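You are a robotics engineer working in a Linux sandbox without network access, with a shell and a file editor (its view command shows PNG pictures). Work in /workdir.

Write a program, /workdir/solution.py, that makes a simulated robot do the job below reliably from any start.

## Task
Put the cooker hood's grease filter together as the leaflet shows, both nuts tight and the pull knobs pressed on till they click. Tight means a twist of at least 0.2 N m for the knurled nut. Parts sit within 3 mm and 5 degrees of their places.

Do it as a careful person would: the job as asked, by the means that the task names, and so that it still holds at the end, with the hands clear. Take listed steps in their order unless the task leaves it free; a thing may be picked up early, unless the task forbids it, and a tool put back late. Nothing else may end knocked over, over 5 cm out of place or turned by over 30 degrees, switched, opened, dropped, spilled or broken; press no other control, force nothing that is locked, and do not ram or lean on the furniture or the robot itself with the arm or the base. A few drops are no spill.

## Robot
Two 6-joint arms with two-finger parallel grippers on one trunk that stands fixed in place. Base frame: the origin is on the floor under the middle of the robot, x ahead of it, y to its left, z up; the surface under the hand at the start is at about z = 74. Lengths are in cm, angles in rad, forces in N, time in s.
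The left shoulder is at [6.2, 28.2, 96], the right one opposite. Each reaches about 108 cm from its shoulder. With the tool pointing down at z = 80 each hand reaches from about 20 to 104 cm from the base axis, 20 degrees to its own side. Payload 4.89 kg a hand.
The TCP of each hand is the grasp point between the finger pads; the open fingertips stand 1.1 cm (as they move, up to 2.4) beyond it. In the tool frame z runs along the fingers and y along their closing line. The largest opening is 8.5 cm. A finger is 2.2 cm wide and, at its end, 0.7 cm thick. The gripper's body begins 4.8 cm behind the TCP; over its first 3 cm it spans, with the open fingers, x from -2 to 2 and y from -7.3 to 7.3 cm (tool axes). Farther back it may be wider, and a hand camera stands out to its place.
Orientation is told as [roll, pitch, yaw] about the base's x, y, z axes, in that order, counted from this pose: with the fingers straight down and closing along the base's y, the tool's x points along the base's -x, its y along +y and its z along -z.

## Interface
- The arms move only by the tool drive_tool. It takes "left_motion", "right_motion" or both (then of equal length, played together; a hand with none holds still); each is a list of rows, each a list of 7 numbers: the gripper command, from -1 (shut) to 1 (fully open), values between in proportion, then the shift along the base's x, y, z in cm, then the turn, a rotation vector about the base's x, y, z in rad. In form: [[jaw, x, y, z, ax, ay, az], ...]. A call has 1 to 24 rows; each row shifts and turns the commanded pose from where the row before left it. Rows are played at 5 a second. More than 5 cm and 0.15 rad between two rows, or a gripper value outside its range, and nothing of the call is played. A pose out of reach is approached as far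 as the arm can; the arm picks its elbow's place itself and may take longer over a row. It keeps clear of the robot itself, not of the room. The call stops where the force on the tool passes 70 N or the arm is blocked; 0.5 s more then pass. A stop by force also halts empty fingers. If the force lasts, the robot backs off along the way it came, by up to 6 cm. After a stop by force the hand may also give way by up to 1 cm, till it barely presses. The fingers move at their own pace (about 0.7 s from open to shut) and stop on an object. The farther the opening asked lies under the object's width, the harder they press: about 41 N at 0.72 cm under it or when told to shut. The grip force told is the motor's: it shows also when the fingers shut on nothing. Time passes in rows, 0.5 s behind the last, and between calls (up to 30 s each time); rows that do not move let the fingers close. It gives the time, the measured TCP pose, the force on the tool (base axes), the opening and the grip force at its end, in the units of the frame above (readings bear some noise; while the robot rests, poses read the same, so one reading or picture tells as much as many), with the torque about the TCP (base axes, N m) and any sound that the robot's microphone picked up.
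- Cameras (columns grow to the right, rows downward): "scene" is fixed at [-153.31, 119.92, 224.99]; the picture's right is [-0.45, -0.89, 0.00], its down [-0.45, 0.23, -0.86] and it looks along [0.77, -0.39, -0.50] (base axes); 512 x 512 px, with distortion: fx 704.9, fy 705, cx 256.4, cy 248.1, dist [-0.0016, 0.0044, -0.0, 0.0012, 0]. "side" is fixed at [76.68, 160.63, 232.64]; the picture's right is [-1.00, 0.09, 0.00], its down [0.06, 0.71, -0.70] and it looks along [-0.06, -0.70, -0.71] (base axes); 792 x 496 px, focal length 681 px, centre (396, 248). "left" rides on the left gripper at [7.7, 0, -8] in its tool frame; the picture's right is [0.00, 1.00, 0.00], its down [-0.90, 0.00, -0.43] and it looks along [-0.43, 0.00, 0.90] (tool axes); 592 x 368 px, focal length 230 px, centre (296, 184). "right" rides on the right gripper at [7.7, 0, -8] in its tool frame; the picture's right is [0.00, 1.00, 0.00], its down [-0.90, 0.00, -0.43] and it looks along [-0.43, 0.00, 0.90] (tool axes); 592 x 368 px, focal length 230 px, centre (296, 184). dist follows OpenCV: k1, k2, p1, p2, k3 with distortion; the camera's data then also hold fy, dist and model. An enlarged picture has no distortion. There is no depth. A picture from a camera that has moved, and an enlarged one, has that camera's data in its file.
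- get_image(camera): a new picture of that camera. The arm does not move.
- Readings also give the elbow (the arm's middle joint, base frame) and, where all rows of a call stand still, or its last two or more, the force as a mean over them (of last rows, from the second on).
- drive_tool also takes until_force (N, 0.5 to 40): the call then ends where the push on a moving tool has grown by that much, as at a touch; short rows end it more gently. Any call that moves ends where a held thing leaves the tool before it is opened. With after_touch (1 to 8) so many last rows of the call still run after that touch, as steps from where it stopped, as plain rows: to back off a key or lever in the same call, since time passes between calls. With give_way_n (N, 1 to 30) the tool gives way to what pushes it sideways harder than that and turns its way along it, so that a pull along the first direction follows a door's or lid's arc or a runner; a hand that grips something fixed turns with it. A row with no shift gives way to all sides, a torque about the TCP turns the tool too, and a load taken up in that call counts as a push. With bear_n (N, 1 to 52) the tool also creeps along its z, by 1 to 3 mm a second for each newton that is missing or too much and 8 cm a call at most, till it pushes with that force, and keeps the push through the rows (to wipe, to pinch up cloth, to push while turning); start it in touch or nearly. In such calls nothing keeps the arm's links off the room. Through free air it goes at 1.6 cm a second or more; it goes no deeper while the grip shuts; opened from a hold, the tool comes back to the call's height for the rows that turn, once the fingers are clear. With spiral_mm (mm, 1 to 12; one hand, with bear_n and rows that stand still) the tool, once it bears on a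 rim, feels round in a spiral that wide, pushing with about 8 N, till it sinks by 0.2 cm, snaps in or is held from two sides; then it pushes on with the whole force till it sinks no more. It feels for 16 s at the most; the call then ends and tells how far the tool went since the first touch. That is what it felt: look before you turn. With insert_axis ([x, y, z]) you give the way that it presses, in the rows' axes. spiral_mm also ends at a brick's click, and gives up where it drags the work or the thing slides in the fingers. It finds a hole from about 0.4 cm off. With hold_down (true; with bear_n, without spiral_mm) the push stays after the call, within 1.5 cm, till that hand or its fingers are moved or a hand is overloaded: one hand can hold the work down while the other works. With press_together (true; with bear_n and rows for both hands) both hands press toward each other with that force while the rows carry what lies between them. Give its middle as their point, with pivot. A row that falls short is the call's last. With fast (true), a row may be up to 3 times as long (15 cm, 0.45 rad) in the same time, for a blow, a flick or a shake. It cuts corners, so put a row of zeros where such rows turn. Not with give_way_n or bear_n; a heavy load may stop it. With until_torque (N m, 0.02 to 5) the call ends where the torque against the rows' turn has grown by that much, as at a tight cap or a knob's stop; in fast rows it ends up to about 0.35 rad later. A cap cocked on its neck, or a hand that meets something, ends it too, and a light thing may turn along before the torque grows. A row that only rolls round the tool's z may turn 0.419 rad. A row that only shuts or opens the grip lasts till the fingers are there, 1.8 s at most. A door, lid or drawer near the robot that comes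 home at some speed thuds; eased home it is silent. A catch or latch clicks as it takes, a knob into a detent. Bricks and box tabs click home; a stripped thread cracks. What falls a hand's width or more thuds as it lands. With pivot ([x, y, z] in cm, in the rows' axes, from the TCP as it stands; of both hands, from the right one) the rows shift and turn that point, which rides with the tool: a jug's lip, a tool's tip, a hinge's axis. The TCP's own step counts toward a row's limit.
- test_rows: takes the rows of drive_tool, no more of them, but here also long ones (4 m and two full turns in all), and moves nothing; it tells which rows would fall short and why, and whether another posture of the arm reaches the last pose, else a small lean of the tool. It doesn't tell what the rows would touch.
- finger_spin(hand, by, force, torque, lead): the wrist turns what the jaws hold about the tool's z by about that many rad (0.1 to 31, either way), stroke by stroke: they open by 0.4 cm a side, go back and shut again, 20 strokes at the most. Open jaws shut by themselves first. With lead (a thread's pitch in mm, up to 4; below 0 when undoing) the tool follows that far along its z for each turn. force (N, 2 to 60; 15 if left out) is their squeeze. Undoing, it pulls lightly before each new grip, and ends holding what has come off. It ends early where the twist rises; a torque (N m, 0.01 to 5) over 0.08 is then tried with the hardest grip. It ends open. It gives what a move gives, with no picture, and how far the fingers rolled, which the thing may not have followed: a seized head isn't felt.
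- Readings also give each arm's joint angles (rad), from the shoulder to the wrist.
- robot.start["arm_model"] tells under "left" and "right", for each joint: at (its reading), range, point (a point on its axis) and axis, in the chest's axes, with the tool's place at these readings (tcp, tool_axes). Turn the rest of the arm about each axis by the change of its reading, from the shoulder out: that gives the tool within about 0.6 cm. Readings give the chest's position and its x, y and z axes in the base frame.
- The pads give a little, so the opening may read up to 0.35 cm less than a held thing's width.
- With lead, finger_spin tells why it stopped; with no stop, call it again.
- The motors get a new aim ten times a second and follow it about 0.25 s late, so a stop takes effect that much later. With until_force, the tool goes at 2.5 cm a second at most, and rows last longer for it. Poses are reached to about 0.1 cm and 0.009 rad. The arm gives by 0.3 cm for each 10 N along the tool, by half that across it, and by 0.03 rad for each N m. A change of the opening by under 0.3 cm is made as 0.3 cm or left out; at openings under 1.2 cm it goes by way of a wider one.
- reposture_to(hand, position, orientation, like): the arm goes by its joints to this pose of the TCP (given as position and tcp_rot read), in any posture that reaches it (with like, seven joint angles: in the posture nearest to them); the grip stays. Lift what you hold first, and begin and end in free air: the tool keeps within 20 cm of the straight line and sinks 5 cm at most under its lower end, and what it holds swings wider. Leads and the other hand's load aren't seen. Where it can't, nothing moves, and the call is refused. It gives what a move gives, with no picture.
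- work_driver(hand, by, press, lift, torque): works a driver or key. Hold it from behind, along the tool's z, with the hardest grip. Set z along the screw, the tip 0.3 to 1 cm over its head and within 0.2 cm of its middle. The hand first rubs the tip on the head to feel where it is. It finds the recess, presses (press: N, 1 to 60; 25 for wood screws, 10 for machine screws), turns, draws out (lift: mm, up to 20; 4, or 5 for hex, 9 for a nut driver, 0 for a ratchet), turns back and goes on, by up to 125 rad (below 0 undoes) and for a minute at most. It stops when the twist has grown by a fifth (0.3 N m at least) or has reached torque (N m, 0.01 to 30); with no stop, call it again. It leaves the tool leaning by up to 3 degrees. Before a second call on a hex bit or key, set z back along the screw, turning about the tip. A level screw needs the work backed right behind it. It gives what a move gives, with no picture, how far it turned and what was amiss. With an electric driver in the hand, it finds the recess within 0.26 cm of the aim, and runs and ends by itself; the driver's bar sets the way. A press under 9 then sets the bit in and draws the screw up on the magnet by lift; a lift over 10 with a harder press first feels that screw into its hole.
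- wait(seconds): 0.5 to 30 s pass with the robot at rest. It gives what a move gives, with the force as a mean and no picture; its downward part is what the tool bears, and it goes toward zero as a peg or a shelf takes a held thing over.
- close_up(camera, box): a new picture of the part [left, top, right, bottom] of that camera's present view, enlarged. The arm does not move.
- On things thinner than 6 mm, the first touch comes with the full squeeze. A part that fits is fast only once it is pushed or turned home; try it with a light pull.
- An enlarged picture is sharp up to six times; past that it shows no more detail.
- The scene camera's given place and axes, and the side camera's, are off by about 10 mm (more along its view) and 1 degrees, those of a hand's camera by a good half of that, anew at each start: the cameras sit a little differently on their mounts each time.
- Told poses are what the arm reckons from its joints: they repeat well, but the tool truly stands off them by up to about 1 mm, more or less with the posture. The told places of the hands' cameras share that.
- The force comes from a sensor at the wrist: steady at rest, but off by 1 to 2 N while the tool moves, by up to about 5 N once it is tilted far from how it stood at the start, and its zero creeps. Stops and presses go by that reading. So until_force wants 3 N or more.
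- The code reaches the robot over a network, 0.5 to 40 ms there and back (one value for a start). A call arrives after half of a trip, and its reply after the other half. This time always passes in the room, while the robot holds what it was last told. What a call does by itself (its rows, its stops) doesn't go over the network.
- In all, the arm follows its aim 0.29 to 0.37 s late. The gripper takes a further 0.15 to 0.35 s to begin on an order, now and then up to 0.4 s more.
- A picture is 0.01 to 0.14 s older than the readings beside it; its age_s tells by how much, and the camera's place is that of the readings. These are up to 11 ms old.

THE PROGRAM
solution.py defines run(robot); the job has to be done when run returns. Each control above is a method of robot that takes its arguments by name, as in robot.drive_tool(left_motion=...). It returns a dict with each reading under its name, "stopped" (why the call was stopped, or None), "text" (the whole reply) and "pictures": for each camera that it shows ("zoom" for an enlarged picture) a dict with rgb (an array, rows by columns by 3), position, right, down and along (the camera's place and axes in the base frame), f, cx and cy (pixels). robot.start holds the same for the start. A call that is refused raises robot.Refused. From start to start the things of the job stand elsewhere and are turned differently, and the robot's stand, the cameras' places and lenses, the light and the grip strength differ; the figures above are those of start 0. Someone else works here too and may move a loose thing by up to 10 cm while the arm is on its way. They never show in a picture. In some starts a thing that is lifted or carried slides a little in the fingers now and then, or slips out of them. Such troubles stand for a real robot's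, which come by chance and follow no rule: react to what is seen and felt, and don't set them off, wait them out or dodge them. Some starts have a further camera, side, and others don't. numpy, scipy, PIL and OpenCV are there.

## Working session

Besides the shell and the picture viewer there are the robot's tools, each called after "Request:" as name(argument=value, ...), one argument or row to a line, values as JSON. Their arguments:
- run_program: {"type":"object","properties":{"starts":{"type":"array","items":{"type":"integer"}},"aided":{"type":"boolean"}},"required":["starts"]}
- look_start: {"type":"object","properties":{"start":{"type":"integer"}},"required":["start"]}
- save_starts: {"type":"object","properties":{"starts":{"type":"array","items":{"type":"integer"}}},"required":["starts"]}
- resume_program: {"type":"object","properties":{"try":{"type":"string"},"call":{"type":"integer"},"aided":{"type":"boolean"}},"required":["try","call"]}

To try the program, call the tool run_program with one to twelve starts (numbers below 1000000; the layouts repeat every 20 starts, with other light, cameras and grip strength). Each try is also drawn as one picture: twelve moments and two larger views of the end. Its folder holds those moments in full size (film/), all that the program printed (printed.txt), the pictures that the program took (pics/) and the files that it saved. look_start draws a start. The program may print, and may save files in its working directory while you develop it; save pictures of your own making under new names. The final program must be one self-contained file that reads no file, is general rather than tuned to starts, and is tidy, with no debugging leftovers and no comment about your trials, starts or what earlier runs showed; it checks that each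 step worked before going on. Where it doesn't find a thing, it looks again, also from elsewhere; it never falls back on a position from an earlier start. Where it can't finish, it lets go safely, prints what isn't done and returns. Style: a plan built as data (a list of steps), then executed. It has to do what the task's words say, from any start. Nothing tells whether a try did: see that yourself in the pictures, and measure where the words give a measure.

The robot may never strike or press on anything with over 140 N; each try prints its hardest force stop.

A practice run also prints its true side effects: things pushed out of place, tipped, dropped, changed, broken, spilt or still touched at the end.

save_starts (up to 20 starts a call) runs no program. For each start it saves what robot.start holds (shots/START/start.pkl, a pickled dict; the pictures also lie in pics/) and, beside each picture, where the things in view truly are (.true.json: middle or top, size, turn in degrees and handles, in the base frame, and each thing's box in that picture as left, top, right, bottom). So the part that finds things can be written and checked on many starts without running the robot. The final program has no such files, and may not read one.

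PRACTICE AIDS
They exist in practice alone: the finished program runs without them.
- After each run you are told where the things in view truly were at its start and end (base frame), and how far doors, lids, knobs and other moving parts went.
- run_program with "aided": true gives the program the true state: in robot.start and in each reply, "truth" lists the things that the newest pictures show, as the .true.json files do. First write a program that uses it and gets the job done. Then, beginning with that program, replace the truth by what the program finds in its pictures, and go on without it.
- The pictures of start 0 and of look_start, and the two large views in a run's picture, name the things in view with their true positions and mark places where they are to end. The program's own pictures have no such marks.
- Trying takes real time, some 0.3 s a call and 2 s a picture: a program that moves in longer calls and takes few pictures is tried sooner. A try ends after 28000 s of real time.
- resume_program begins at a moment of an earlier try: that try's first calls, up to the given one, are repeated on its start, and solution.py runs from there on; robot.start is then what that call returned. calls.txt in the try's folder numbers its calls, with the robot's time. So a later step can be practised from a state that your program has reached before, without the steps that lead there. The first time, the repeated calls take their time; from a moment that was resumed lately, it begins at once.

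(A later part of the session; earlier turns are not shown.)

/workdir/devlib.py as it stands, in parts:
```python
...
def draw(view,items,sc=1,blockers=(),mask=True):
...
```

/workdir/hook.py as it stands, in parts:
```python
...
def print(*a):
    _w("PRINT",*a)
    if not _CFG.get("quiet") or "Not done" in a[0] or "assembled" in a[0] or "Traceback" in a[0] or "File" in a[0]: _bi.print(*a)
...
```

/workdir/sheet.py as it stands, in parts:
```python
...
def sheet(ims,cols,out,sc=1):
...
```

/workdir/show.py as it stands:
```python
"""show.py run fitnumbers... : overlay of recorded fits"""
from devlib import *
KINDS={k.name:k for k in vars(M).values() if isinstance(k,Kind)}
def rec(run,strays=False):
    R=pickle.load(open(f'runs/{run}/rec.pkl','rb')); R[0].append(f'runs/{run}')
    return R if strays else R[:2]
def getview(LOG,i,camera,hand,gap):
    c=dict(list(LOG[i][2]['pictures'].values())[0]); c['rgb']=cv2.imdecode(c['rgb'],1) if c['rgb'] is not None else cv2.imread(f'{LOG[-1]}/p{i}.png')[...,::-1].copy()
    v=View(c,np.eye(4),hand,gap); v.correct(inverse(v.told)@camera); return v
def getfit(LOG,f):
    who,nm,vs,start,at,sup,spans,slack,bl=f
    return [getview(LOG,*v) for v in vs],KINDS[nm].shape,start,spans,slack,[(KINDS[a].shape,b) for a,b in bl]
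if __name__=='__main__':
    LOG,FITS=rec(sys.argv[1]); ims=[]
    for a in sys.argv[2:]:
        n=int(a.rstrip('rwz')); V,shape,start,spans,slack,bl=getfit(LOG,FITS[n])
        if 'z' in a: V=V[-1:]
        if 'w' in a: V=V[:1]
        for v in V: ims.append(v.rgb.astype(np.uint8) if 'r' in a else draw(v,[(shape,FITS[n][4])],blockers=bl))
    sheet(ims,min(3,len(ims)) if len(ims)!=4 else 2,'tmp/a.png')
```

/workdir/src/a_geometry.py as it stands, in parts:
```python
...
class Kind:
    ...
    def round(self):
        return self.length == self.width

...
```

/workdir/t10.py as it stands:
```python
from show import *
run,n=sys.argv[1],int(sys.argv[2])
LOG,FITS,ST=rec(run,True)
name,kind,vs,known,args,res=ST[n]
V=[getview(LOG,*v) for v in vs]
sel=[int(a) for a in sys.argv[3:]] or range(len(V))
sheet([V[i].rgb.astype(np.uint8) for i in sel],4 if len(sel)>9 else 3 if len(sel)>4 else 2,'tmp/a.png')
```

View /workdir/tmp/a.png

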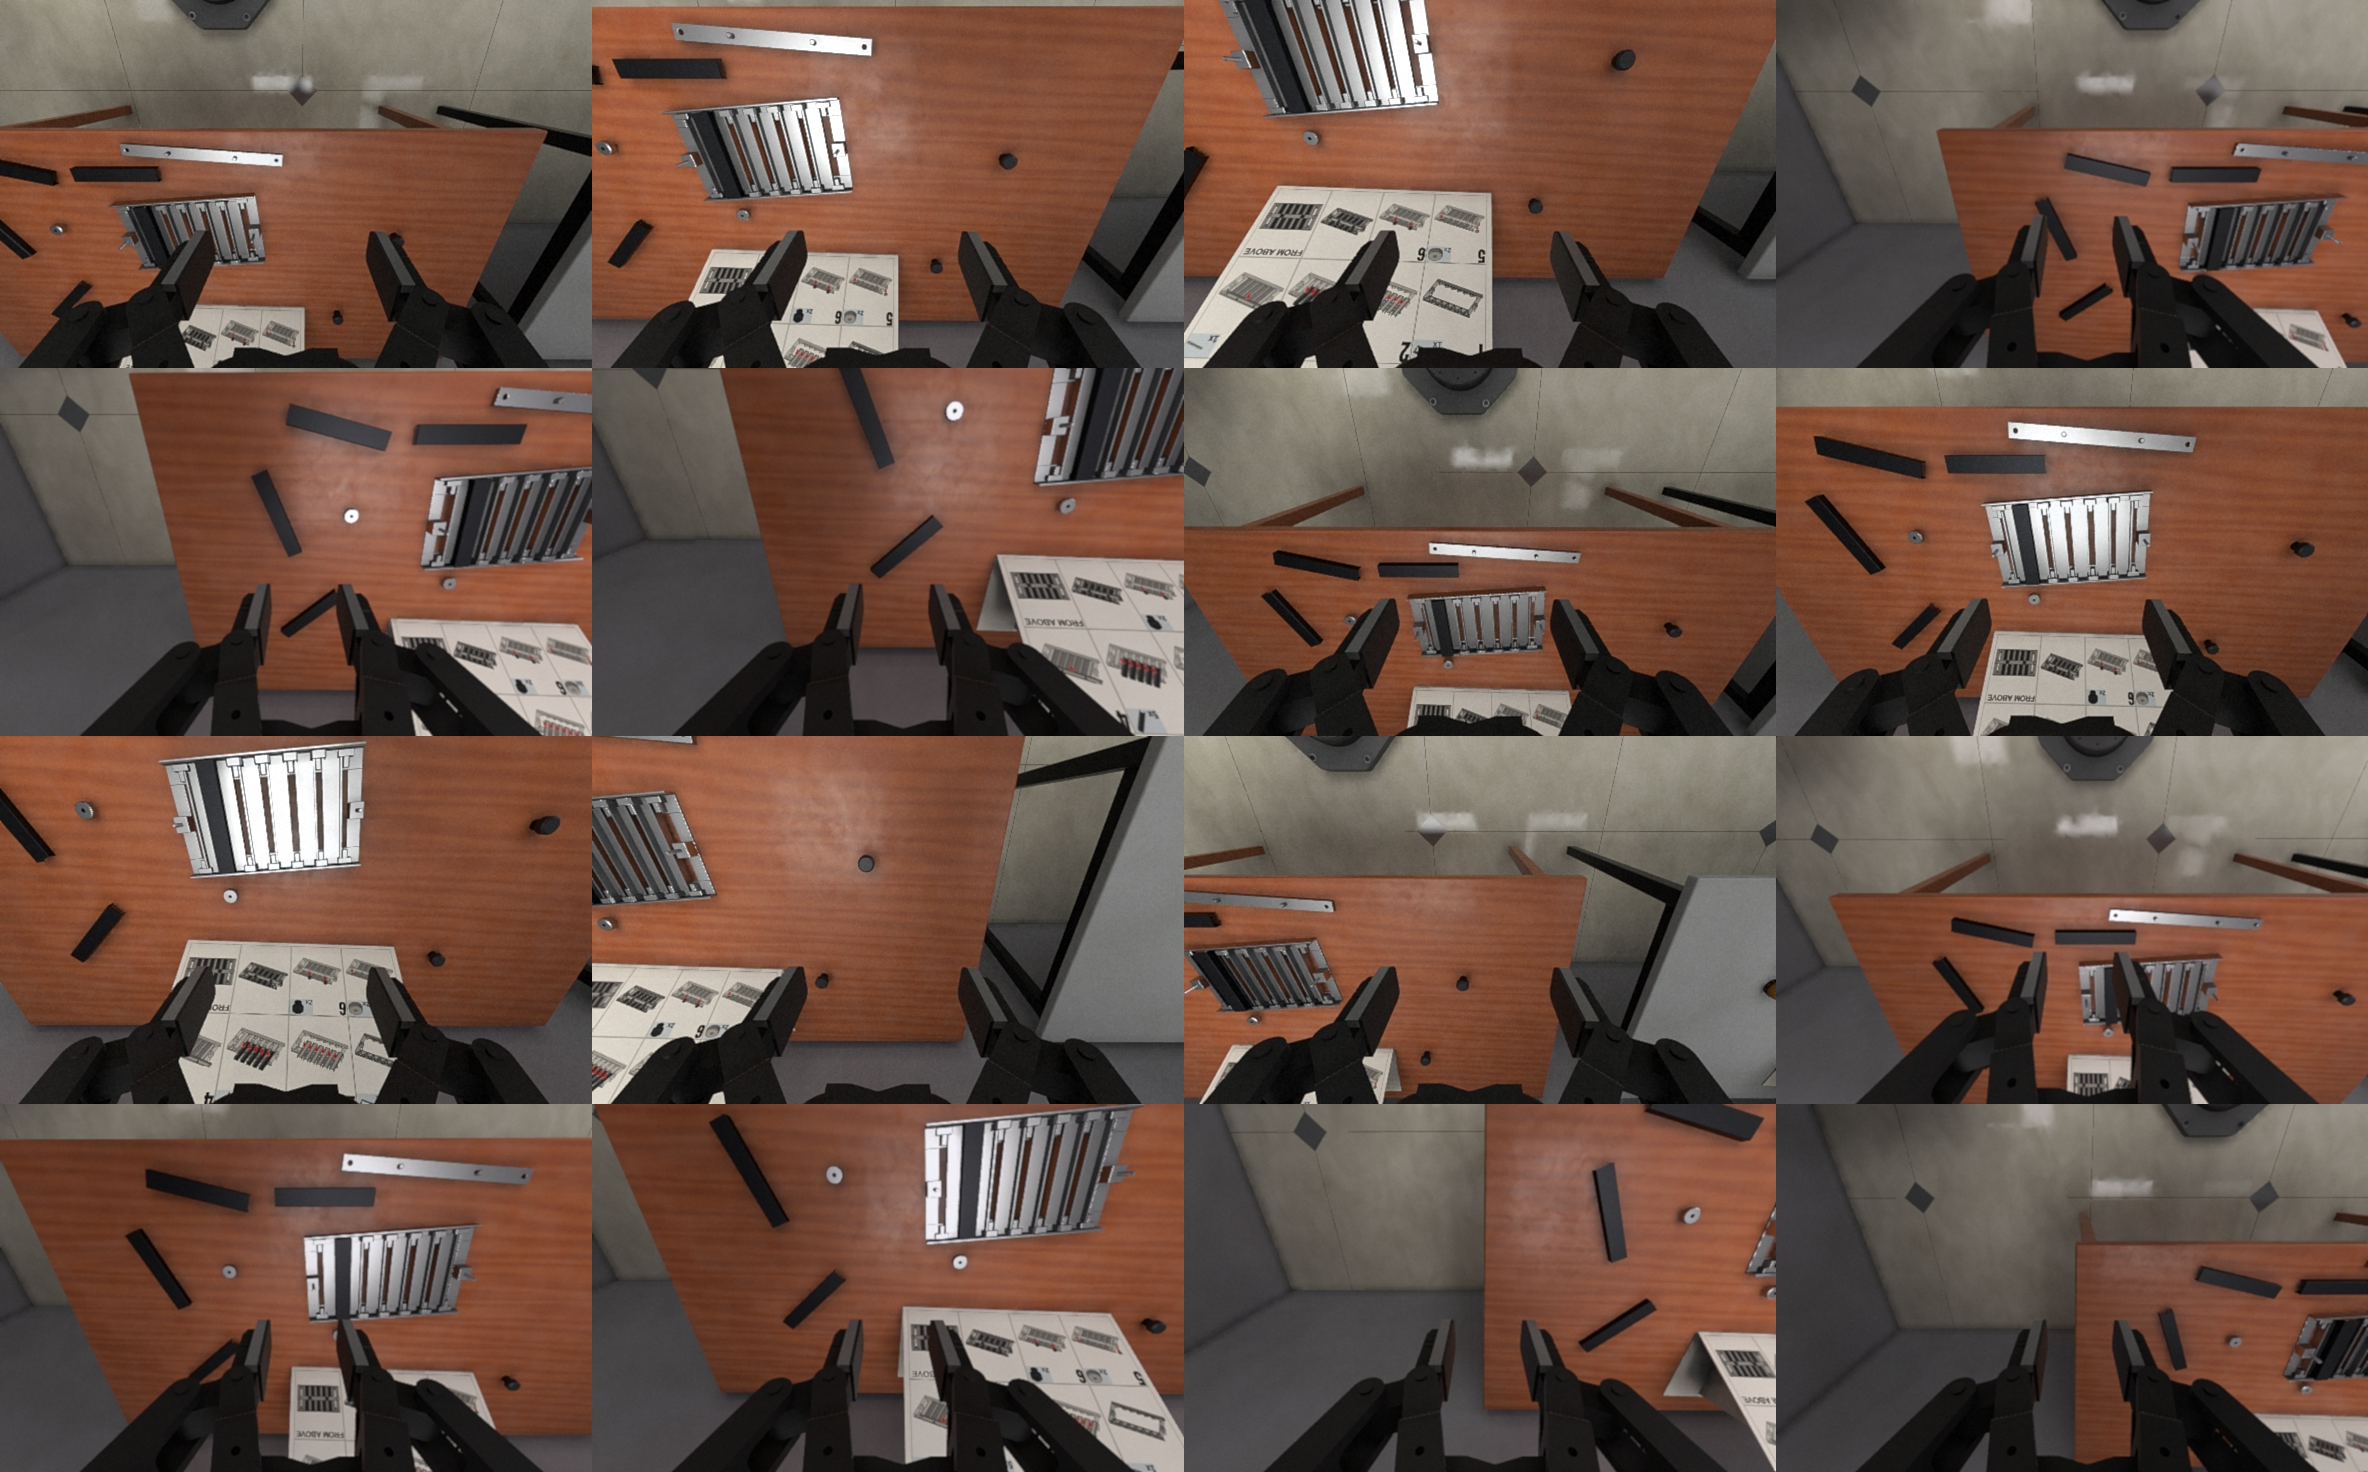

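```bash
cd /workdir && grep -n "no room" runs/016_start3/dev.txt | head -3; n=$(grep -n "no room" runs/016_start3/dev.txt | head -1 | cut -d: -f1); sed -n "$((n-175)),$((n))p" runs/016_start3/dev.txt | cut -c1-170 | awk '{k=$2" "$3" "$4" "$5" "$6" "$7" "$8" "$9; if(k!=p) print; p=k}' | head -40
```

```text
179:PRINT trough at +10: there is no room to lay the trough down
180:PRINT there is no room to lay the trough down
186:    raise Trouble(f"there is no room to lay the {kind.name} down")
4 t=5 play<move<lookouts<survey l [48.02, 29.96, 106.02] [-0.002, -0.002, 0.0] gap 8.53 F [0.3, 0.0, 0.1] M [0.01, 0.05, 0.01]   
6 test left every row is in reach
7 t=7 play<move<lookouts<survey l [66.0, 29.98, 106.02] [0.0, 0.0, 0.0] gap 8.53 F [-0.1, 0.6, 0.0] M [-0.09, 0.0, 0.01]   
9 test left every row is in reach
10 t=9 play<move<lookouts<survey l [81.98, 30.02, 105.95] [0.0, 0.0, 0.0] gap 8.53 F [-0.1, 0.1, 0.2] M [-0.03, 0.01, 0.01]   
12 t=12 play<move<park<use l [44.02, 48.02, 105.97] [-0.002, -0.002, 0.0] gap 8.53 F [0.6, 0.2, 0.1] M [0.0, 0.09, 0.0]   
13 test right every row is in reach
14 t=14 play<move<lookouts<survey r [48.02, -29.97, 105.95] [-0.002, 0.0, -0.002] gap 8.53 F [0.2, 0.0, 0.2] M [0.01, 0.03, -0.02]   
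16 test right every row is in reach
17 t=16 play<move<lookouts<survey r [66.04, -29.95, 106.0] [0.0, 0.0, 0.0] gap 8.53 F [0.2, -0.4, -0.2] M [0.03, 0.04, 0.0]   
19 test right every row is in reach
20 t=18 play<move<lookouts<survey r [81.98, -29.97, 105.93] [0.0, 0.002, -0.002] gap 8.53 F [0.0, 0.4, -0.1] M [-0.07, 0.0, -0.01]   
FIND frame [[70.25, -2.06, -0.01]]
22 t=27 play<move<park<use r [43.99, -47.97, 105.98] [0.0, 0.0, -0.002] gap 8.53 F [0.5, 0.1, 0.2] M [0.0, 0.09, -0.01]   
23 t=28 play<open_to<look_around<calibrate l [44.0, 47.99, 105.97] [0.0, 0.0, 0.0] gap 8.53 F [0.2, 0.8, -0.1] M [-0.12, 0.02, 0.01]   
25 test left every row is in reach
26 t=32 play<move<look_around<calibrate l [69.2, 0.83, 90.28] [0.004, -0.003, -1.199] gap 8.53 F [-0.3, 0.3, 0.1] M [-0.04, -0.02, 0.01]   
29 test left every row is in reach
30 t=34 play<move<look_around<calibrate l [66.95, 6.5, 87.87] [-0.002, -0.403, -1.197] gap 8.53 F [-0.5, -0.7, -0.2] M [0.06, -0.02, 0.03]   
33 test left every row is in reach
34 t=37 play<move<look_around<calibrate l [61.09, -2.03, 87.87] [-0.002, -0.401, 0.0] gap 8.53 F [-1.0, -0.4, -0.2] M [0.05, -0.1, 0.01]   
37 test left every row is in reach
38 t=39 play<move<look_around<calibrate l [67.2, -2.04, 90.32] [0.002, -0.005, -0.001] gap 8.53 F [0.0, 0.7, -0.5] M [-0.09, 0.0, -0.01]   
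41 test left every row is in reach
42 t=40 play<move<look_around<calibrate l [72.15, -2.02, 90.53] [0.002, 0.299, -0.002] gap 8.53 F [0.2, 0.9, -0.4] M [-0.11, 0.04, 0.04]   
45 test left every row is in reach
46 t=44 play<move<look_around<calibrate l [68.15, -5.26, 90.21] [-0.005, -0.056, 0.999] gap 8.53 F [0.2, 0.5, -0.4] M [-0.06, 0.06, -0.01]   
   fit#0 calibrate frame sup 0.40 d [-0.6, 0.783, -0.322, 0.016, -0.008, 0.016] at [69.66, -1.275, 73.678, 0.016, -0.008, 0.007]
   fit#1 calibrate frame sup 0.37 d [0.018, -0.07, 0.008, -0.002, 0.003, -0.002] at [69.479, -1.734, 73.909, -0.002, 0.003, 0.005]
   fit#2 calibrate frame sup 0.34 d [-0.069, -0.014, 0.024, -0.003, -0.002, -0.0] at [69.35, -1.713, 74.096, -0.003, -0.002, -0.0]
   fit#3 calibrate frame sup 0.40 d [0.079, 0.014, -0.048, -0.001, 0.002, 0.001] at [69.468, -1.733, 74.027, -0.001, 0.002, -0.003]
   fit#4 calibrate frame sup 0.48 d [0.012, 0.023, 0.001, 0.0, -0.0, 0.001] at [69.413, -1.69, 73.966, 0.0, -0.0, -0.001]
   fit#5 calibrate frame sup 0.41 d [-0.017, -0.035, -0.014, -0.002, -0.0, 0.0] at [69.381, -1.743, 73.94, -0.002, -0.0, -0.001]
   fit#6 calibrate frame sup 0.41 d [-0.006, 0.032, -0.004, 0.002, -0.003, -0.0] at [69.393, -1.69, 73.944, 0.002, -0.003, -0.001]
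   fit#7 calibrate frame sup 0.37 d [0.006, -0.022, 0.007, -0.001, -0.002, -0.001] at [69.405, -1.743, 73.954, -0.001, -0.002, -0.002]
   fit#8 calibrate frame sup 0.35 d [-0.013, -0.018, 0.034, -0.001, -0.003, -0.0] at [69.386, -1.739, 73.981, -0.001, -0.003, -0.002]
   fit#9 calibrate frame sup 0.41 d [0.018, 0.003, -0.024, 0.0, 0.001, 0.0] at [69.417, -1.719, 73.923, 0.0, 0.001, -0.001]
   fit#10 calibrate frame sup 0.48 d [0.013, 0.021, 0.003, 0.0, -0.001, 0.001] at [69.412, -1.701, 73.951, 0.0, -0.001, -0.001]
   fit#11 calibrate frame sup 0.41 d [-0.005, -0.017, -0.012, -0.002, -0.001, 0.0] at [69.393, -1.739, 73.936, -0.002, -0.001, -0.001]
   fit#12 calibrate frame sup 0.41 d [-0.005, 0.031, -0.003, 0.001, -0.003, -0.0] at [69.394, -1.69, 73.946, 0.001, -0.003, -0.002]
```

```bash
cd /workdir && n=$(grep -n "does not reach so far" runs/016_start10/dev.txt | head -1 | cut -d: -f1); sed -n "$((n-12)),$((n))p" runs/016_start10/dev.txt | sed 's/np.float64//g' | cut -c1-190; n=$(grep -n "cannot be gripped" runs/016_start10/dev.txt | head -1 | cut -d: -f1); grep -E "STRAY.*pinpoint nut" runs/016_start10/dev.txt | sed 's/np.float64//g' | cut -c1-150; grep -n "FIND frame" runs/016_start10/dev.txt
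```

```text
   fit#124 locate_frame frame sup 0.53 d [0.005, 0.022, 0.046, 0.0, -0.0, -0.0] at [72.864, -8.133, 74.0, 0.0, -0.0, 0.054]
644 t=959 play<move<travel<insert l [70.28, -18.31, 79.96] [-0.005, 0.005, 0.053] gap 2.79 F [-0.1, -0.1, 0.0] M [0.02, 0.04, 0.0]   
   fit#125 locate_frame frame sup 0.59 d [0.006, 0.02, 0.048, 0.0, -0.0, 0.0] at [72.869, -8.112, 74.002, 0.0, -0.0, 0.055]
647 t=961 play<move<settle<insert l [70.28, -18.3, 79.97] [-0.005, 0.005, 0.053] gap 2.79 F [0.1, -0.2, -0.2] M [0.04, 0.07, 0.01]   
DROP mode 3 row 0 of 20
648 t=965 play<feel<insert<perform l [70.3, -18.31, 82.48] [-0.005, 0.003, 0.053] gap 0.0 F [0.0, -0.1, 0.0] M [0.02, 0.02, -0.01] INJECTED the held thing left the tool  
PRINT trough at -10: the trough slipped out of the fingers
649 t=967 play<open_to<let_go<take_stock l [70.3, -18.31, 82.48] [-0.005, 0.003, 0.053] gap 1.0 F [0.0, 0.0, 0.0] M [0.02, 0.03, -0.02]   
650 t=968 play<move<rise<let_go l [70.3, -18.32, 86.03] [-0.005, 0.003, 0.053] gap 1.0 F [0.3, 0.3, -0.3] M [-0.05, 0.08, -0.01]   
651 test left every row is in reach
652 t=970 play<move<rise<lookouts l [70.27, -18.17, 99.31] [-0.007, 0.002, 0.052] gap 1.0 F [0.1, -0.2, -0.1] M [0.04, 0.04, -0.02]   
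653 t=971 play<move<rise<lookouts l [70.01, -18.07, 100.28] [-0.005, -0.005, 0.051] gap 1.0 F [0.5, 0.4, 0.0] M [-0.04, 0.1, -0.01]   
PRINT trough at -10: the left hand does not reach so far
STRAY#21 pinpoint nut 6 views 5s [69.52, -21.96, 74.4, 0.01, -0.01, 1.19] [((0.623), (0.72)), ((0.616), (0.71)), ((0.619), (0.71))]
STRAY#23 pinpoint nut 6 views 5s [69.53, -21.95, 74.41, 0.0, 0.01, -0.78] [((0.628), (0.73)), ((0.629), (0.74)), ((0.625), (0.73))]
STRAY#25 pinpoint nut 6 views 5s [69.53, -21.96, 74.39, -0.0, -0.01, 2.75] [((0.63), (0.76)), ((0.63), (0.76)), ((0.632), (0.76))]
STRAY#27 pinpoint nut 6 views 5s [69.53, -21.95, 74.39, 0.0, 0.01, -0.11] [((0.631), (0.74)), ((0.63), (0.73)), ((0.622), (0.74))]
STRAY#29 pinpoint nut 6 views 5s [69.54, -21.96, 74.4, 0.0, -0.01, 1.53] [((0.629), (0.74)), ((0.627), (0.73)), ((0.631), (0.74))]
STRAY#31 pinpoint nut 6 views 5s [69.54, -21.94, 74.4, -0.01, 0.01, -2.41] [((0.597), (0.66)), ((0.598), (0.65)), ((0.596), (0.66))]
STRAY#32 pinpoint nut 6 views 5s [55.15, 0.95, 74.0, -0.01, 0.0, -2.38] [((0.685), (0.67)), ((0.686), (0.67)), ((0.684), (0.67))]
STRAY#34 pinpoint nut 6 views 5s [67.76, 3.67, 74.85, 0.63, -0.14, -3.02] [((0.581), (0.65)), ((0.582), (0.64)), ((0.577), (0.65))]
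STRAY#35 pinpoint nut 6 views 4s [54.91, 0.79, 74.0, 0.0, -0.01, 1.97] [((0.684), (0.67)), ((0.692), (0.67)), ((0.688), (0.68))]
16:FIND frame [[72.35, -8.11, 0.05]]
107:FIND frame [[72.85, -8.3, 0.05]]
```

```bash
cd /workdir && grep -E "^(DROP|STRAY|PRINT|STEP)" runs/016_start9/dev.txt | sed 's/np.float64//g' | cut -c1-170 | tail -45 | head -14; n=$(grep -n "no room" runs/016_start3/dev.txt | head -1 | cut -d: -f1); sed -n "$((n-8)),$((n))p" runs/016_start3/dev.txt | cut -c1-170
```

```text
STRAY#16 places trough 16 views 23s [[72.2, 54.3, 74.5]] 
STRAY#17 pinpoint trough 6 views 7s [72.1, 54.17, 74.03, 0.01, 0.0, 2.87] [((0.313), (0.5)), ((0.313), (0.5)), ((0.313), (0.5))]
STRAY#18 places trough 16 views 22s [[40.6, 16.7, 74.8], [102.1, -48.8, 76.7]] 
STRAY#19 pinpoint trough 6 views 6s None [((0.115), (0.22)), ((0.088), (0.48)), ((0.086), (0.48))]
STEP trough at -6 call 845 mem 347 cpu 370
DROP mode 3 row 0 of 20
PRINT trough at -6: the trough slipped out of the fingers
STRAY#20 places trough 16 views 21s [[40.6, 16.8, 74.6], [57.6, 1.7, 75.8]] 
STRAY#21 pinpoint trough 6 views 6s None [((0.118), (0.2)), ((0.12), (0.22)), ((0.094), (0.49))]
STRAY#22 pinpoint trough 6 views 6s [56.89, 1.67, 74.4, -0.01, -0.0, -0.12] [((0.111), (0.43)), ((0.112), (0.43)), ((0.11), (0.43))]
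STRAY#23 places trough 16 views 21s [[40.6, 16.8, 74.7]] 
STRAY#24 pinpoint trough 6 views 7s None [((0.117), (0.19)), ((0.117), (0.23)), ((0.086), (0.48))]
STEP trough at -6 call 1001 mem 364 cpu 444
STEP trough at -10 call 1001 mem 364 cpu 444
STRAY#1 pinpoint trough 6 views 6s [67.21, 15.15, 75.42, -1.58, -0.0, 0.08] [(np.float64(0.243), np.float64(0.44)), (np.float64(0.243), np.float64(0.44)), (np.float64(0.2
STEP trough at +10 call 167 mem 340 cpu 70
168 test left every row is in reach
169 t=226 play<open_to<rearrange<perform l [65.2, 12.72, 91.64] [-0.002, -0.054, 0.997] gap 2.96 F [-0.2, 0.4, 0.2] M [-0.04, -0.02, -0.01]   
170 t=229 play<move<travel<rearrange l [67.13, 15.86, 81.01] [-0.003, 0.003, 0.085] gap 2.96 F [0.4, 0.2, 0.2] M [-0.02, 0.09, 0.03]   
171 t=232 play<feel<rearrange<perform l [67.13, 15.86, 76.99] [-0.003, 0.003, 0.085] gap 2.96 F [-0.5, 0.4, 0.6] M [-0.07, -0.05, 0.03]   
172 t=234 play<open_to<close_on<rearrange l [67.13, 15.86, 77.01] [-0.003, 0.003, 0.085] gap 1.36 F [-0.5, 0.5, 0.6] M [-0.07, -0.12, 0.03]   
173 t=236 play<move<rearrange<perform l [67.11, 15.89, 79.95] [-0.003, 0.003, 0.085] gap 1.36 F [0.0, 0.4, -0.5] M [-0.08, 0.03, -0.01]   
PRINT trough at +10: there is no room to lay the trough down
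```

```bash
cd /workdir && python3 t10.py 016_start9 19
```

```text
(no output)
```

View /workdir/tmp/a.png

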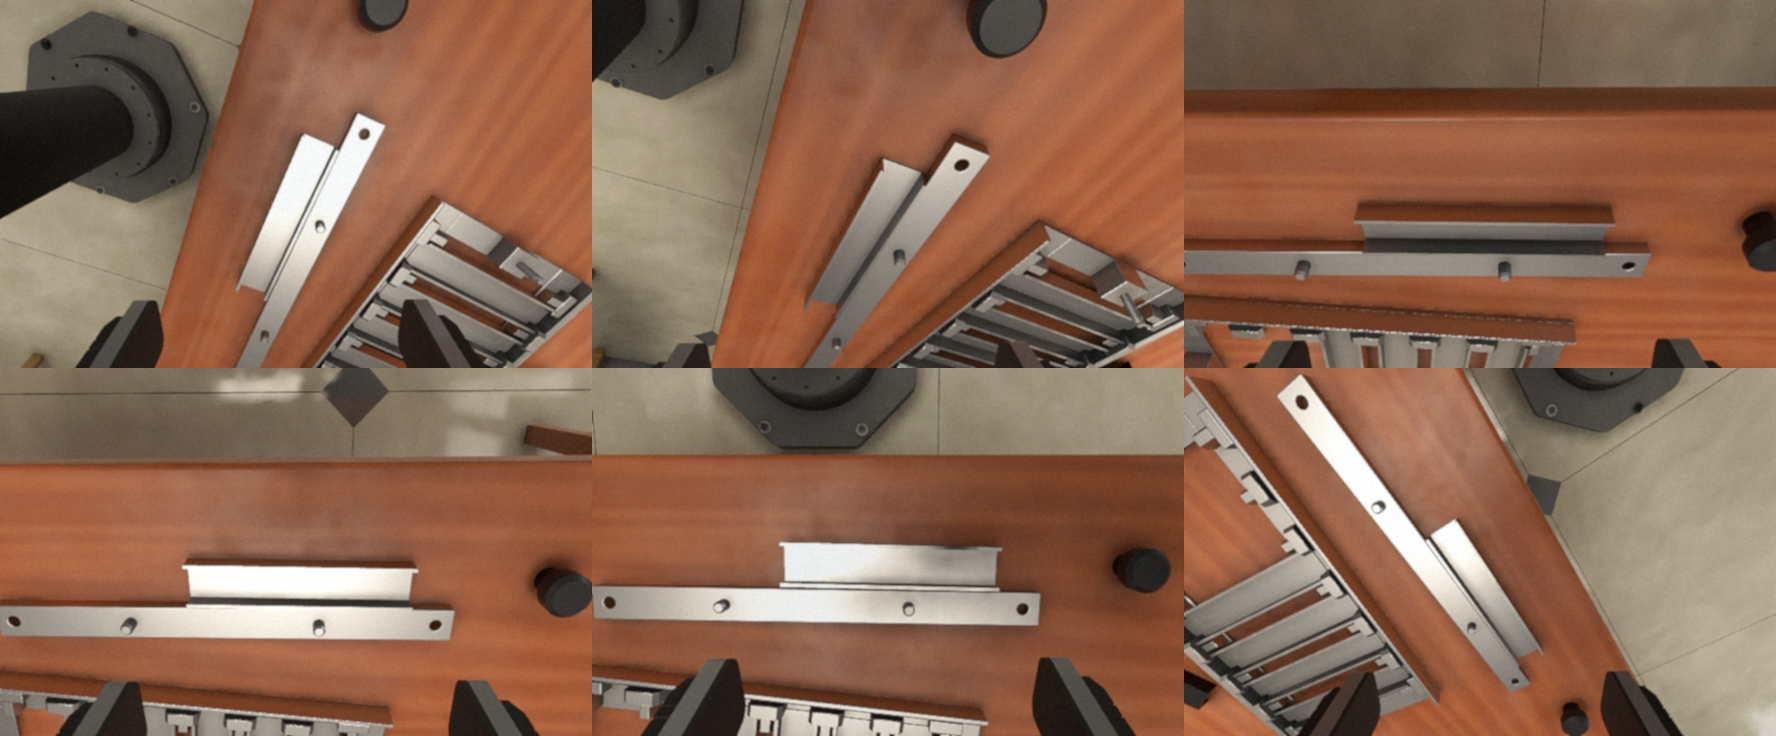

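```bash
cd /workdir && cat runs/01[456]_start*/dev.txt | grep "fit#" | awk '{print $2,$3,$5}' | python3 -c "
import sys,collections,numpy as np
D=collections.defaultdict(list)
for l in sys.stdin:
    a,b,c=l.split(); D[a,b].append(float(c))
for k in sorted(D):
    v=np.sort(D[k]); print(k,len(v),v[:7],'p10',np.percentile(v,10).round(2),'med',np.median(v).round(2))
"
```

```text
('calibrate', 'frame') 603 [0.16 0.19 0.19 0.21 0.22 0.33 0.33] p10 0.44 med 0.58
('check', 'baffle') 56 [0.39 0.45 0.46 0.46 0.47 0.48 0.49] p10 0.48 med 0.63
('check', 'bar') 9 [0.4  0.45 0.45 0.49 0.49 0.52 0.55] p10 0.44 med 0.49
('check', 'knob') 20 [0.28 0.33 0.34 0.36 0.36 0.36 0.38] p10 0.34 med 0.42
('check', 'nut') 20 [0.62 0.65 0.67 0.69 0.7  0.72 0.72] p10 0.67 med 0.75
('check', 'trough') 82 [0.33 0.34 0.35 0.35 0.36 0.36 0.37] p10 0.4 med 0.5
('locate_frame', 'frame') 892 [0.26 0.3  0.38 0.4  0.4  0.4  0.41] p10 0.46 med 0.55
('measure_grip', 'baffle') 131 [0.2  0.2  0.21 0.21 0.21 0.23 0.32] p10 0.46 med 0.71
('measure_grip', 'bar') 14 [0.22 0.23 0.25 0.25 0.34 0.38 0.39] p10 0.24 med 0.42
('measure_grip', 'knob') 20 [0.48 0.49 0.51 0.52 0.53 0.53 0.54] p10 0.51 med 0.56
('measure_grip', 'nut') 20 [0.59 0.6  0.61 0.61 0.63 0.63 0.64] p10 0.61 med 0.66
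('measure_grip', 'trough') 112 [0.54 0.54 0.55 0.56 0.57 0.57 0.57] p10 0.58 med 0.66
('sight', 'baffle') 172 [0.52 0.52 0.54 0.55 0.55 0.55 0.55] p10 0.57 med 0.62
('sight', 'bar') 26 [0.45 0.46 0.46 0.49 0.52 0.54 0.55] p10 0.48 med 0.6
('sight', 'knob') 58 [0.4  0.42 0.42 0.44 0.44 0.44 0.45] p10 0.45 med 0.56
('sight', 'nut') 46 [0.45 0.45 0.5  0.51 0.57 0.59 0.61] p10 0.58 med 0.7
('sight', 'trough') 258 [0.   0.01 0.03 0.03 0.36 0.39 0.41] p10 0.5 med 0.64
('take_stock', 'baffle') 283 [0.4  0.48 0.49 0.5  0.5  0.5  0.5 ] p10 0.51 med 0.57
('take_stock', 'bar') 78 [0.4  0.43 0.44 0.44 0.45 0.45 0.45] p10 0.46 med 0.5
('take_stock', 'knob') 173 [0.43 0.44 0.44 0.44 0.44 0.45 0.45] p10 0.46 med 0.52
('take_stock', 'nut') 164 [0.5  0.5  0.51 0.51 0.51 0.51 0.51] p10 0.56 med 0.61
('take_stock', 'trough') 94 [0.03 0.06 0.32 0.39 0.39 0.39 0.4 ] p10 0.4 med 0.47
```

```bash
cd /workdir && grep -E "measure_grip bar|locate_frame frame sup 0.(2|3[0-5])|calibrate frame sup 0.[12]" runs/01[456]_start*/dev.txt | sed 's/runs\///; s/\/dev.txt: */ /' | cut -c1-120
```

```text
014_start1 fit#115 measure_grip bar sup 0.56 d [0.033, 0.045, -0.026, 0.0, -0.009, 0.004] at [66.839, -3.862, 80.574, 0.
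014_start4 fit#115 measure_grip bar sup 0.47 d [0.003, -0.008, 0.014, -0.001, -0.003, -0.001] at [62.239, -1.979, 80.623
014_start4 fit#118 measure_grip bar sup 0.46 d [0.027, 0.02, -0.021, -0.001, -0.001, 0.0] at [62.186, -2.037, 80.622, -0
014_start5 fit#118 measure_grip bar sup 0.22 d [-0.024, 0.023, 0.007, -0.001, -0.004, 0.001] at [68.703, 8.81, 80.486, 0
014_start5 fit#121 measure_grip bar sup 0.23 d [0.063, 0.007, -0.054, 0.003, -0.009, 0.001] at [69.351, 16.825, 80.404, 
014_start5 fit#124 measure_grip bar sup 0.25 d [0.035, 0.027, -0.013, 0.001, -0.011, -0.002] at [68.916, 8.931, 80.456, 
014_start5 fit#127 measure_grip bar sup 0.25 d [0.021, 0.03, -0.022, -0.001, -0.007, 0.002] at [68.852, 8.796, 80.427, 0
014_start5 fit#129 locate_frame frame sup 0.26 d [-0.029, 0.062, 0.009, 0.0, 0.0, 0.0] at [69.088, 12.871, 73.977, 0.0, 
014_start8 fit#0 calibrate frame sup 0.19 d [-1.513, 0.334, -1.339, 0.005, -0.013, -0.008] at [67.265, -5.275, 72.661, 0
014_start8 fit#1 calibrate frame sup 0.16 d [-1.57, -1.137, -0.544, -0.006, 0.004, -0.01] at [67.148, -6.743, 73.456, -0
014_start8 fit#2 calibrate frame sup 0.22 d [-1.625, -0.728, 0.089, 0.022, -0.011, 0.037] at [67.11, -6.332, 74.089, 0.0
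014_start8 fit#3 calibrate frame sup 0.21 d [-1.572, -0.733, -0.049, -0.003, -0.033, -0.002] at [67.163, -6.339, 73.951,
014_start8 fit#4 calibrate frame sup 0.19 d [-1.526, -0.262, 0.072, 0.02, -0.018, 0.006] at [67.228, -5.87, 74.072, 0.02
014_start8 fit#119 measure_grip bar sup 0.38 d [0.001, 0.059, -0.022, 0.0, -0.007, 0.003] at [66.873, -9.351, 80.54, -0.
015_start11 fit#118 measure_grip bar sup 0.55 d [0.022, 0.019, 0.02, 0.001, -0.009, -0.003] at [69.489, 10.678, 80.536, 
015_start14 fit#121 measure_grip bar sup 0.45 d [0.001, 0.058, 0.028, -0.001, 0.001, -0.005] at [61.506, -8.389, 80.597,
015_start16 fit#119 measure_grip bar sup 0.54 d [0.034, 0.05, -0.062, -0.002, -0.004, 0.001] at [66.398, -8.687, 80.533,
015_start17 fit#109 measure_grip bar sup 0.45 d [0.077, 0.049, -0.071, -0.001, -0.007, 0.002] at [84.837, -10.475, 80.50
016_start10 fit#215 measure_grip bar sup 0.34 d [0.023, -0.003, 0.029, -0.002, -0.002, -0.003] at [72.697, -4.333, 80.44
016_start10 fit#217 locate_frame frame sup 0.30 d [-0.009, -0.074, -0.002, 0.0, -0.0, 0.001] at [72.86, -8.313, 73.961, 
016_start6 fit#272 measure_grip bar sup 0.39 d [0.028, -0.034, 0.24, 0.001, -0.037, 0.002] at [70.425, 2.131, 80.835, -0
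```

```bash
cd /workdir && python3 - <<'EOF'
import pickle
from show import *
LOG,FITS=rec('014_start5')
ims=[]
for n in (118,):
    V,shape,start,spans,slack,bl=getfit(LOG,FITS[n])
    for v in V:
        ims+= [v.rgb.astype(np.uint8), draw(v,[(shape,FITS[n][4])],blockers=bl)]
sheet(ims,2,'tmp/a.png')
EOF
```

```text
(no output)
```

View /workdir/tmp/a.png

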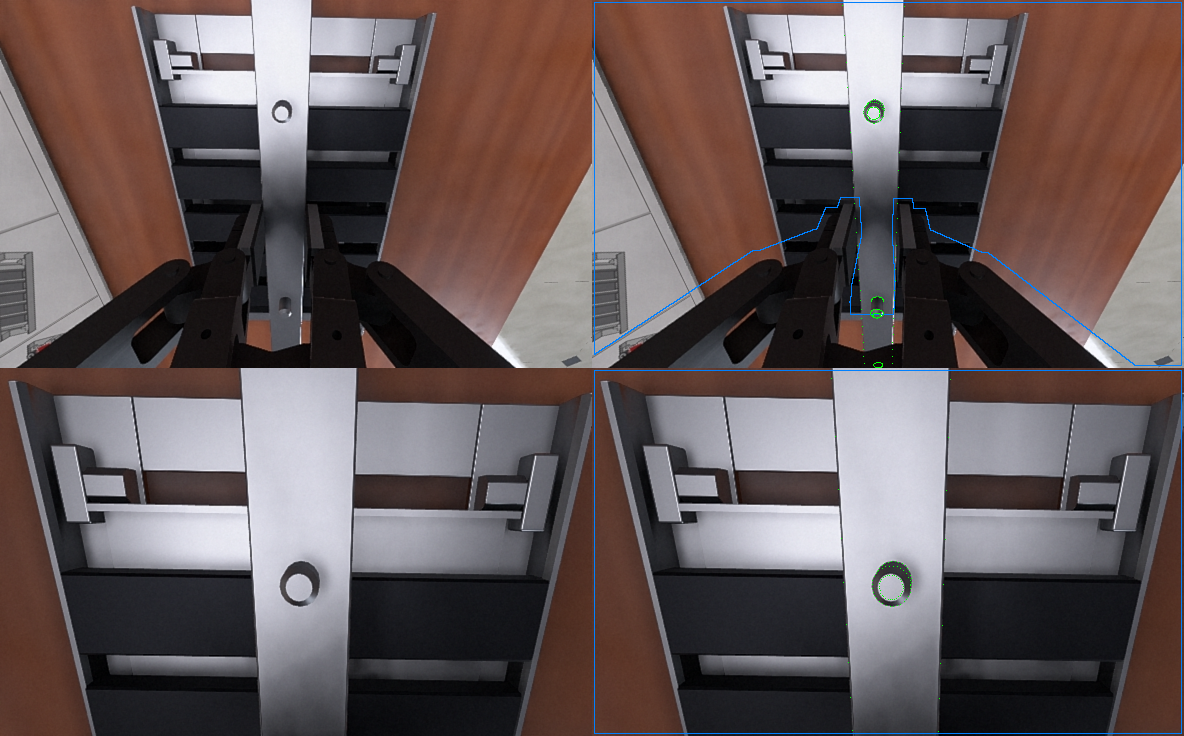

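```bash
cd /workdir && python3 t10.py 016_start10 34
```

```text
(no output)
```

View /workdir/tmp/a.png

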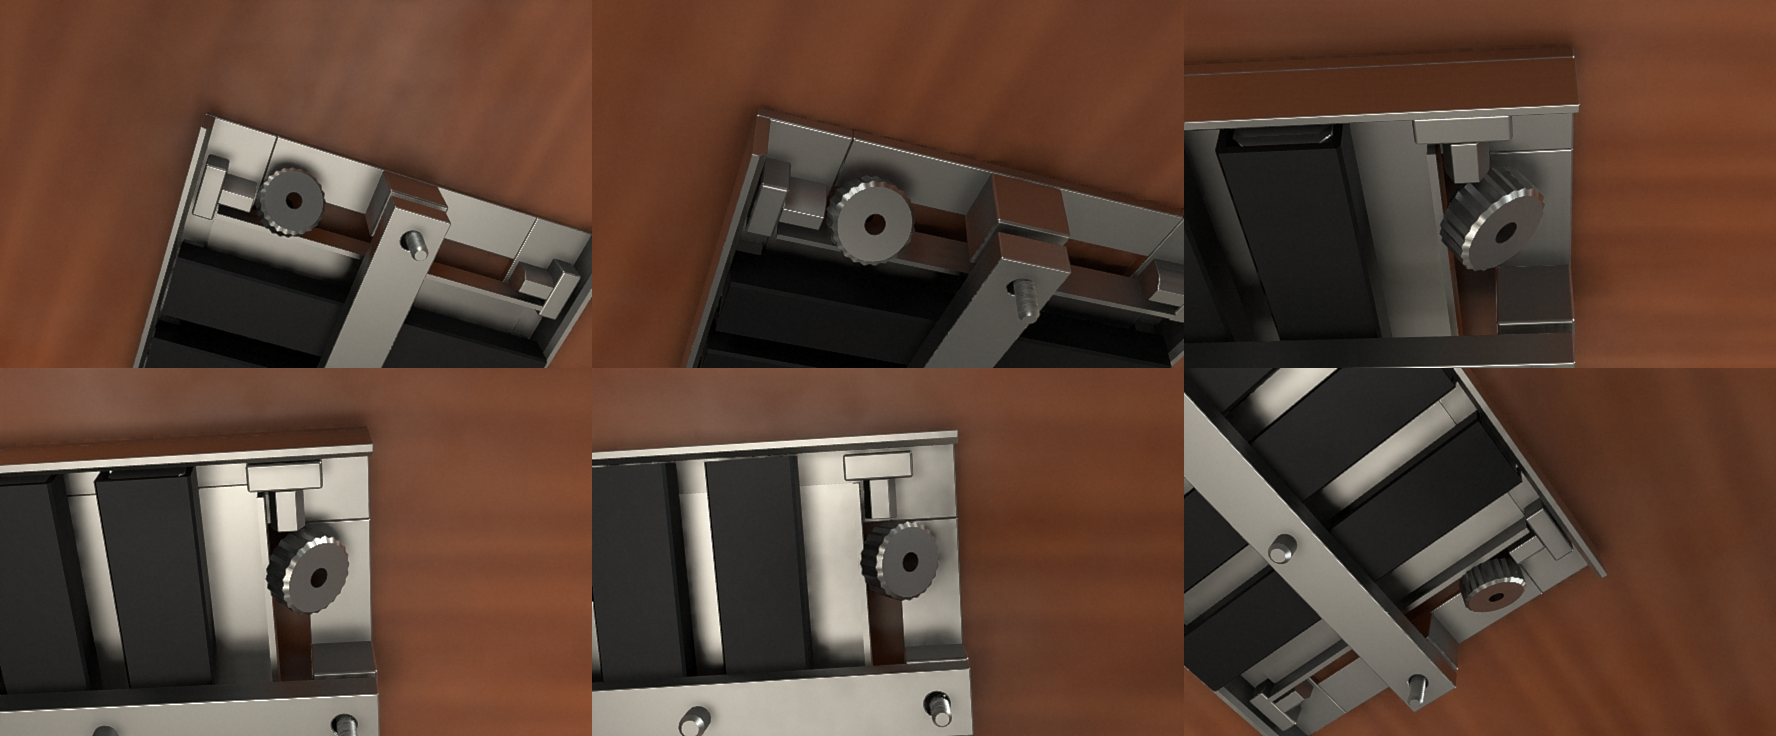

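```bash
cd /workdir && grep -E "^(DROP|STRAY.*pinpoint (knob|nut|bar))" runs/016_start6/dev.txt | sed 's/np.float64//g' | cut -c1-130 | tail -18 | head -12; echo; cat runs/016_start*/dev.txt | grep -E "STRAY.*pinpoint" | grep -v None | sed 's/np.float64//g; s/[][,]/ /g' | awk '($9>0.15||$9<-0.15||$10>0.15||$10<-0.15){print $3,$7,$8,$9,$10,$11,$12}' | awk '($5>0.15||$5<-0.15||$6>0.1||$6<-0.1)'
```

```text
DROP mode 0 row 3 of 19
DROP mode 4 row 12 of 22
DROP mode 4 row 9 of 12
DROP mode 4 row 6 of 12
DROP mode 1 row 15 of 16
DROP mode 2 row 5 of 7
STRAY#32 pinpoint bar 6 views 7s [70.85, 5.88, 76.49, -0.03, 0.0, 1.52] [((0.243), (0.47)), ((0.242), (0.47)), ((0.242), (0.47))]
STRAY#33 pinpoint nut 6 views 5s [55.27, 0.06, 74.02, -0.0, -0.01, 0.31] [((0.669), (0.67)), ((0.668), (0.68)), ((0.673), (0.67))]
DROP mode 1 row 13 of 14
STRAY#35 pinpoint knob 6 views 6s [66.37, 0.95, 76.64, 0.81, 0.16, -0.21] [((0.285), (0.54)), ((0.285), (0.54)), ((0.07), (0.19))]
STRAY#36 pinpoint knob 6 views 6s [54.97, 0.17, 74.01, 0.0, 0.01, 2.62] [((0.25), (0.63)), ((0.251), (0.63)), ((0.053), (0.09))]
STRAY#38 pinpoint knob 6 views 6s [71.05, 11.9, 77.55, 0.01, 0.0, -1.73] [((0.266), (0.44)), ((0.268), (0.44)), ((0.064), (0.18))]

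trough 53.97 4.5 74.68 -0.45 -0.02 0.94
trough 69.13 -2.45 76.57 -1.55 0.17 0.22
trough 68.61 -6.39 75.59 -0.02 -0.23 -3.0
baffle 63.75 -27.36 75.39 3.14 -0.0 -2.95
baffle 64.05 -26.0 75.39 3.14 -0.0 -2.95
nut 67.76 3.67 74.85 0.63 -0.14 -3.02
trough 69.65 0.09 75.63 0.0 -0.23 -3.02
baffle 72.06 -5.79 75.94 -0.33 -0.1 -3.08
baffle 70.0 -1.64 75.58 0.0 -0.11 -3.02
trough 64.43 11.9 75.65 -0.0 0.24 0.11
trough 65.89 4.2 75.56 0.0 -0.22 -3.05
baffle 65.97 2.52 75.46 -0.03 0.11 0.12
trough 67.21 15.15 75.42 -1.58 -0.0 0.08
trough 67.97 6.48 75.45 -0.05 -0.19 -2.91
trough 67.18 11.82 75.59 0.02 -0.22 3.05
baffle 72.28 -4.76 77.48 3.14 -0.02 -0.09
baffle 67.35 -15.54 75.55 3.14 -0.0 -0.1
baffle 57.16 -13.0 76.18 3.12 0.08 -1.94
baffle 57.13 -13.1 76.18 3.12 0.08 -1.94
baffle 66.79 6.2 75.49 0.02 -0.11 3.11
knob 66.37 0.95 76.64 0.81 0.16 -0.21
trough 66.61 13.35 75.47 0.1 -0.19 2.61
trough 66.66 13.26 75.45 0.11 -0.19 2.63
trough 64.71 4.67 75.9 0.27 -0.22 -3.0
trough 65.38 22.46 75.22 0.07 0.16 0.68
trough 66.66 0.46 75.67 0.3 -0.18 3.06
trough 53.96 14.0 75.64 0.0 -0.23 3.04
```

```bash
cd /workdir && for f in runs/016_start*/dev.txt; do grep -E "^(DROP|STRAY.*pinpoint|PRINT)" $f | sed 's/np.float64//g' | cut -c1-135 | grep -B1 -A3 -E "baffle 6 views [0-9]*s \[[^]]*, 3\.1[24], [^,]*, [^,]*\] " | sed "s/^/$(echo $f | sed 's/.*start//; s/\/.*//'): /"; done | head -40
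```

```text
10: PRINT baffle at -4: the baffle slipped out of the fingers
10: STRAY#15 pinpoint baffle 6 views 6s [63.75, -27.36, 75.39, 3.14, -0.0, -2.95] [((0.219), (0.55)), ((0.22), (0.55)), ((0.219), (0.55))]
10: STRAY#16 pinpoint baffle 6 views 6s [76.37, 15.7, 73.96, -0.04, 0.0, -1.0] [((0.219), (0.61)), ((0.222), (0.61)), ((0.127), (0.32))]
10: DROP mode 0 row 7 of 15
10: PRINT baffle at +0: the baffle slipped out of the fingers
10: STRAY#18 pinpoint baffle 6 views 7s [64.05, -26.0, 75.39, 3.14, -0.0, -2.95] [((0.223), (0.58)), ((0.223), (0.58)), ((0.223), (0.59))]
10: STRAY#19 pinpoint baffle 6 views 7s [76.04, 15.86, 73.97, -0.03, 0.0, -1.1] [((0.223), (0.63)), ((0.219), (0.63)), ((0.132), (0.36))]
10: DROP mode 1 row 12 of 13
10: PRINT nut at -13.5: the nut slipped out of the fingers
6: PRINT baffle at -8: the baffle slipped out of the fingers
6: STRAY#19 pinpoint baffle 6 views 6s [72.28, -4.76, 77.48, 3.14, -0.02, -0.09] [((0.147), (0.61)), ((0.137), (0.61)), ((0.072), (0.32))]
6: STRAY#20 pinpoint baffle 6 views 7s [67.01, 27.7, 74.6, 0.02, 0.07, 1.97] [((0.217), (0.56)), ((0.219), (0.56)), ((0.109), (0.26))]
6: STRAY#21 pinpoint baffle 6 views 7s [59.41, 30.3, 73.98, -0.02, 0.0, -1.57] [((0.245), (0.55)), ((0.256), (0.55)), ((0.125), (0.3))]
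6: PRINT baffle at +0: the baffle slipped out of the fingers
6: STRAY#23 pinpoint baffle 6 views 6s [67.35, -15.54, 75.55, 3.14, -0.0, -0.1] [((0.229), (0.63)), ((0.235), (0.63)), ((0.228), (0.63))]
6: STRAY#24 pinpoint baffle 6 views 6s [57.16, -13.0, 76.18, 3.12, 0.08, -1.94] [((0.231), (0.64)), ((0.223), (0.64)), ((0.231), (0.64))]
6: PRINT baffle at +0: the fingers met something on the way to the baffle
6: STRAY#26 pinpoint baffle 6 views 7s [57.13, -13.1, 76.18, 3.12, 0.08, -1.94] [((0.218), (0.62)), ((0.219), (0.62)), ((0.219), (0.62))]
6: STRAY#27 pinpoint baffle 6 views 6s [55.32, -13.18, 74.09, 0.02, 0.0, 1.84] [((0.244), (0.62)), ((0.242), (0.62)), ((0.15), (0.34))]
6: DROP mode 1 row 15 of 16
6: PRINT baffle at +0: the baffle slipped out of the fingers
```

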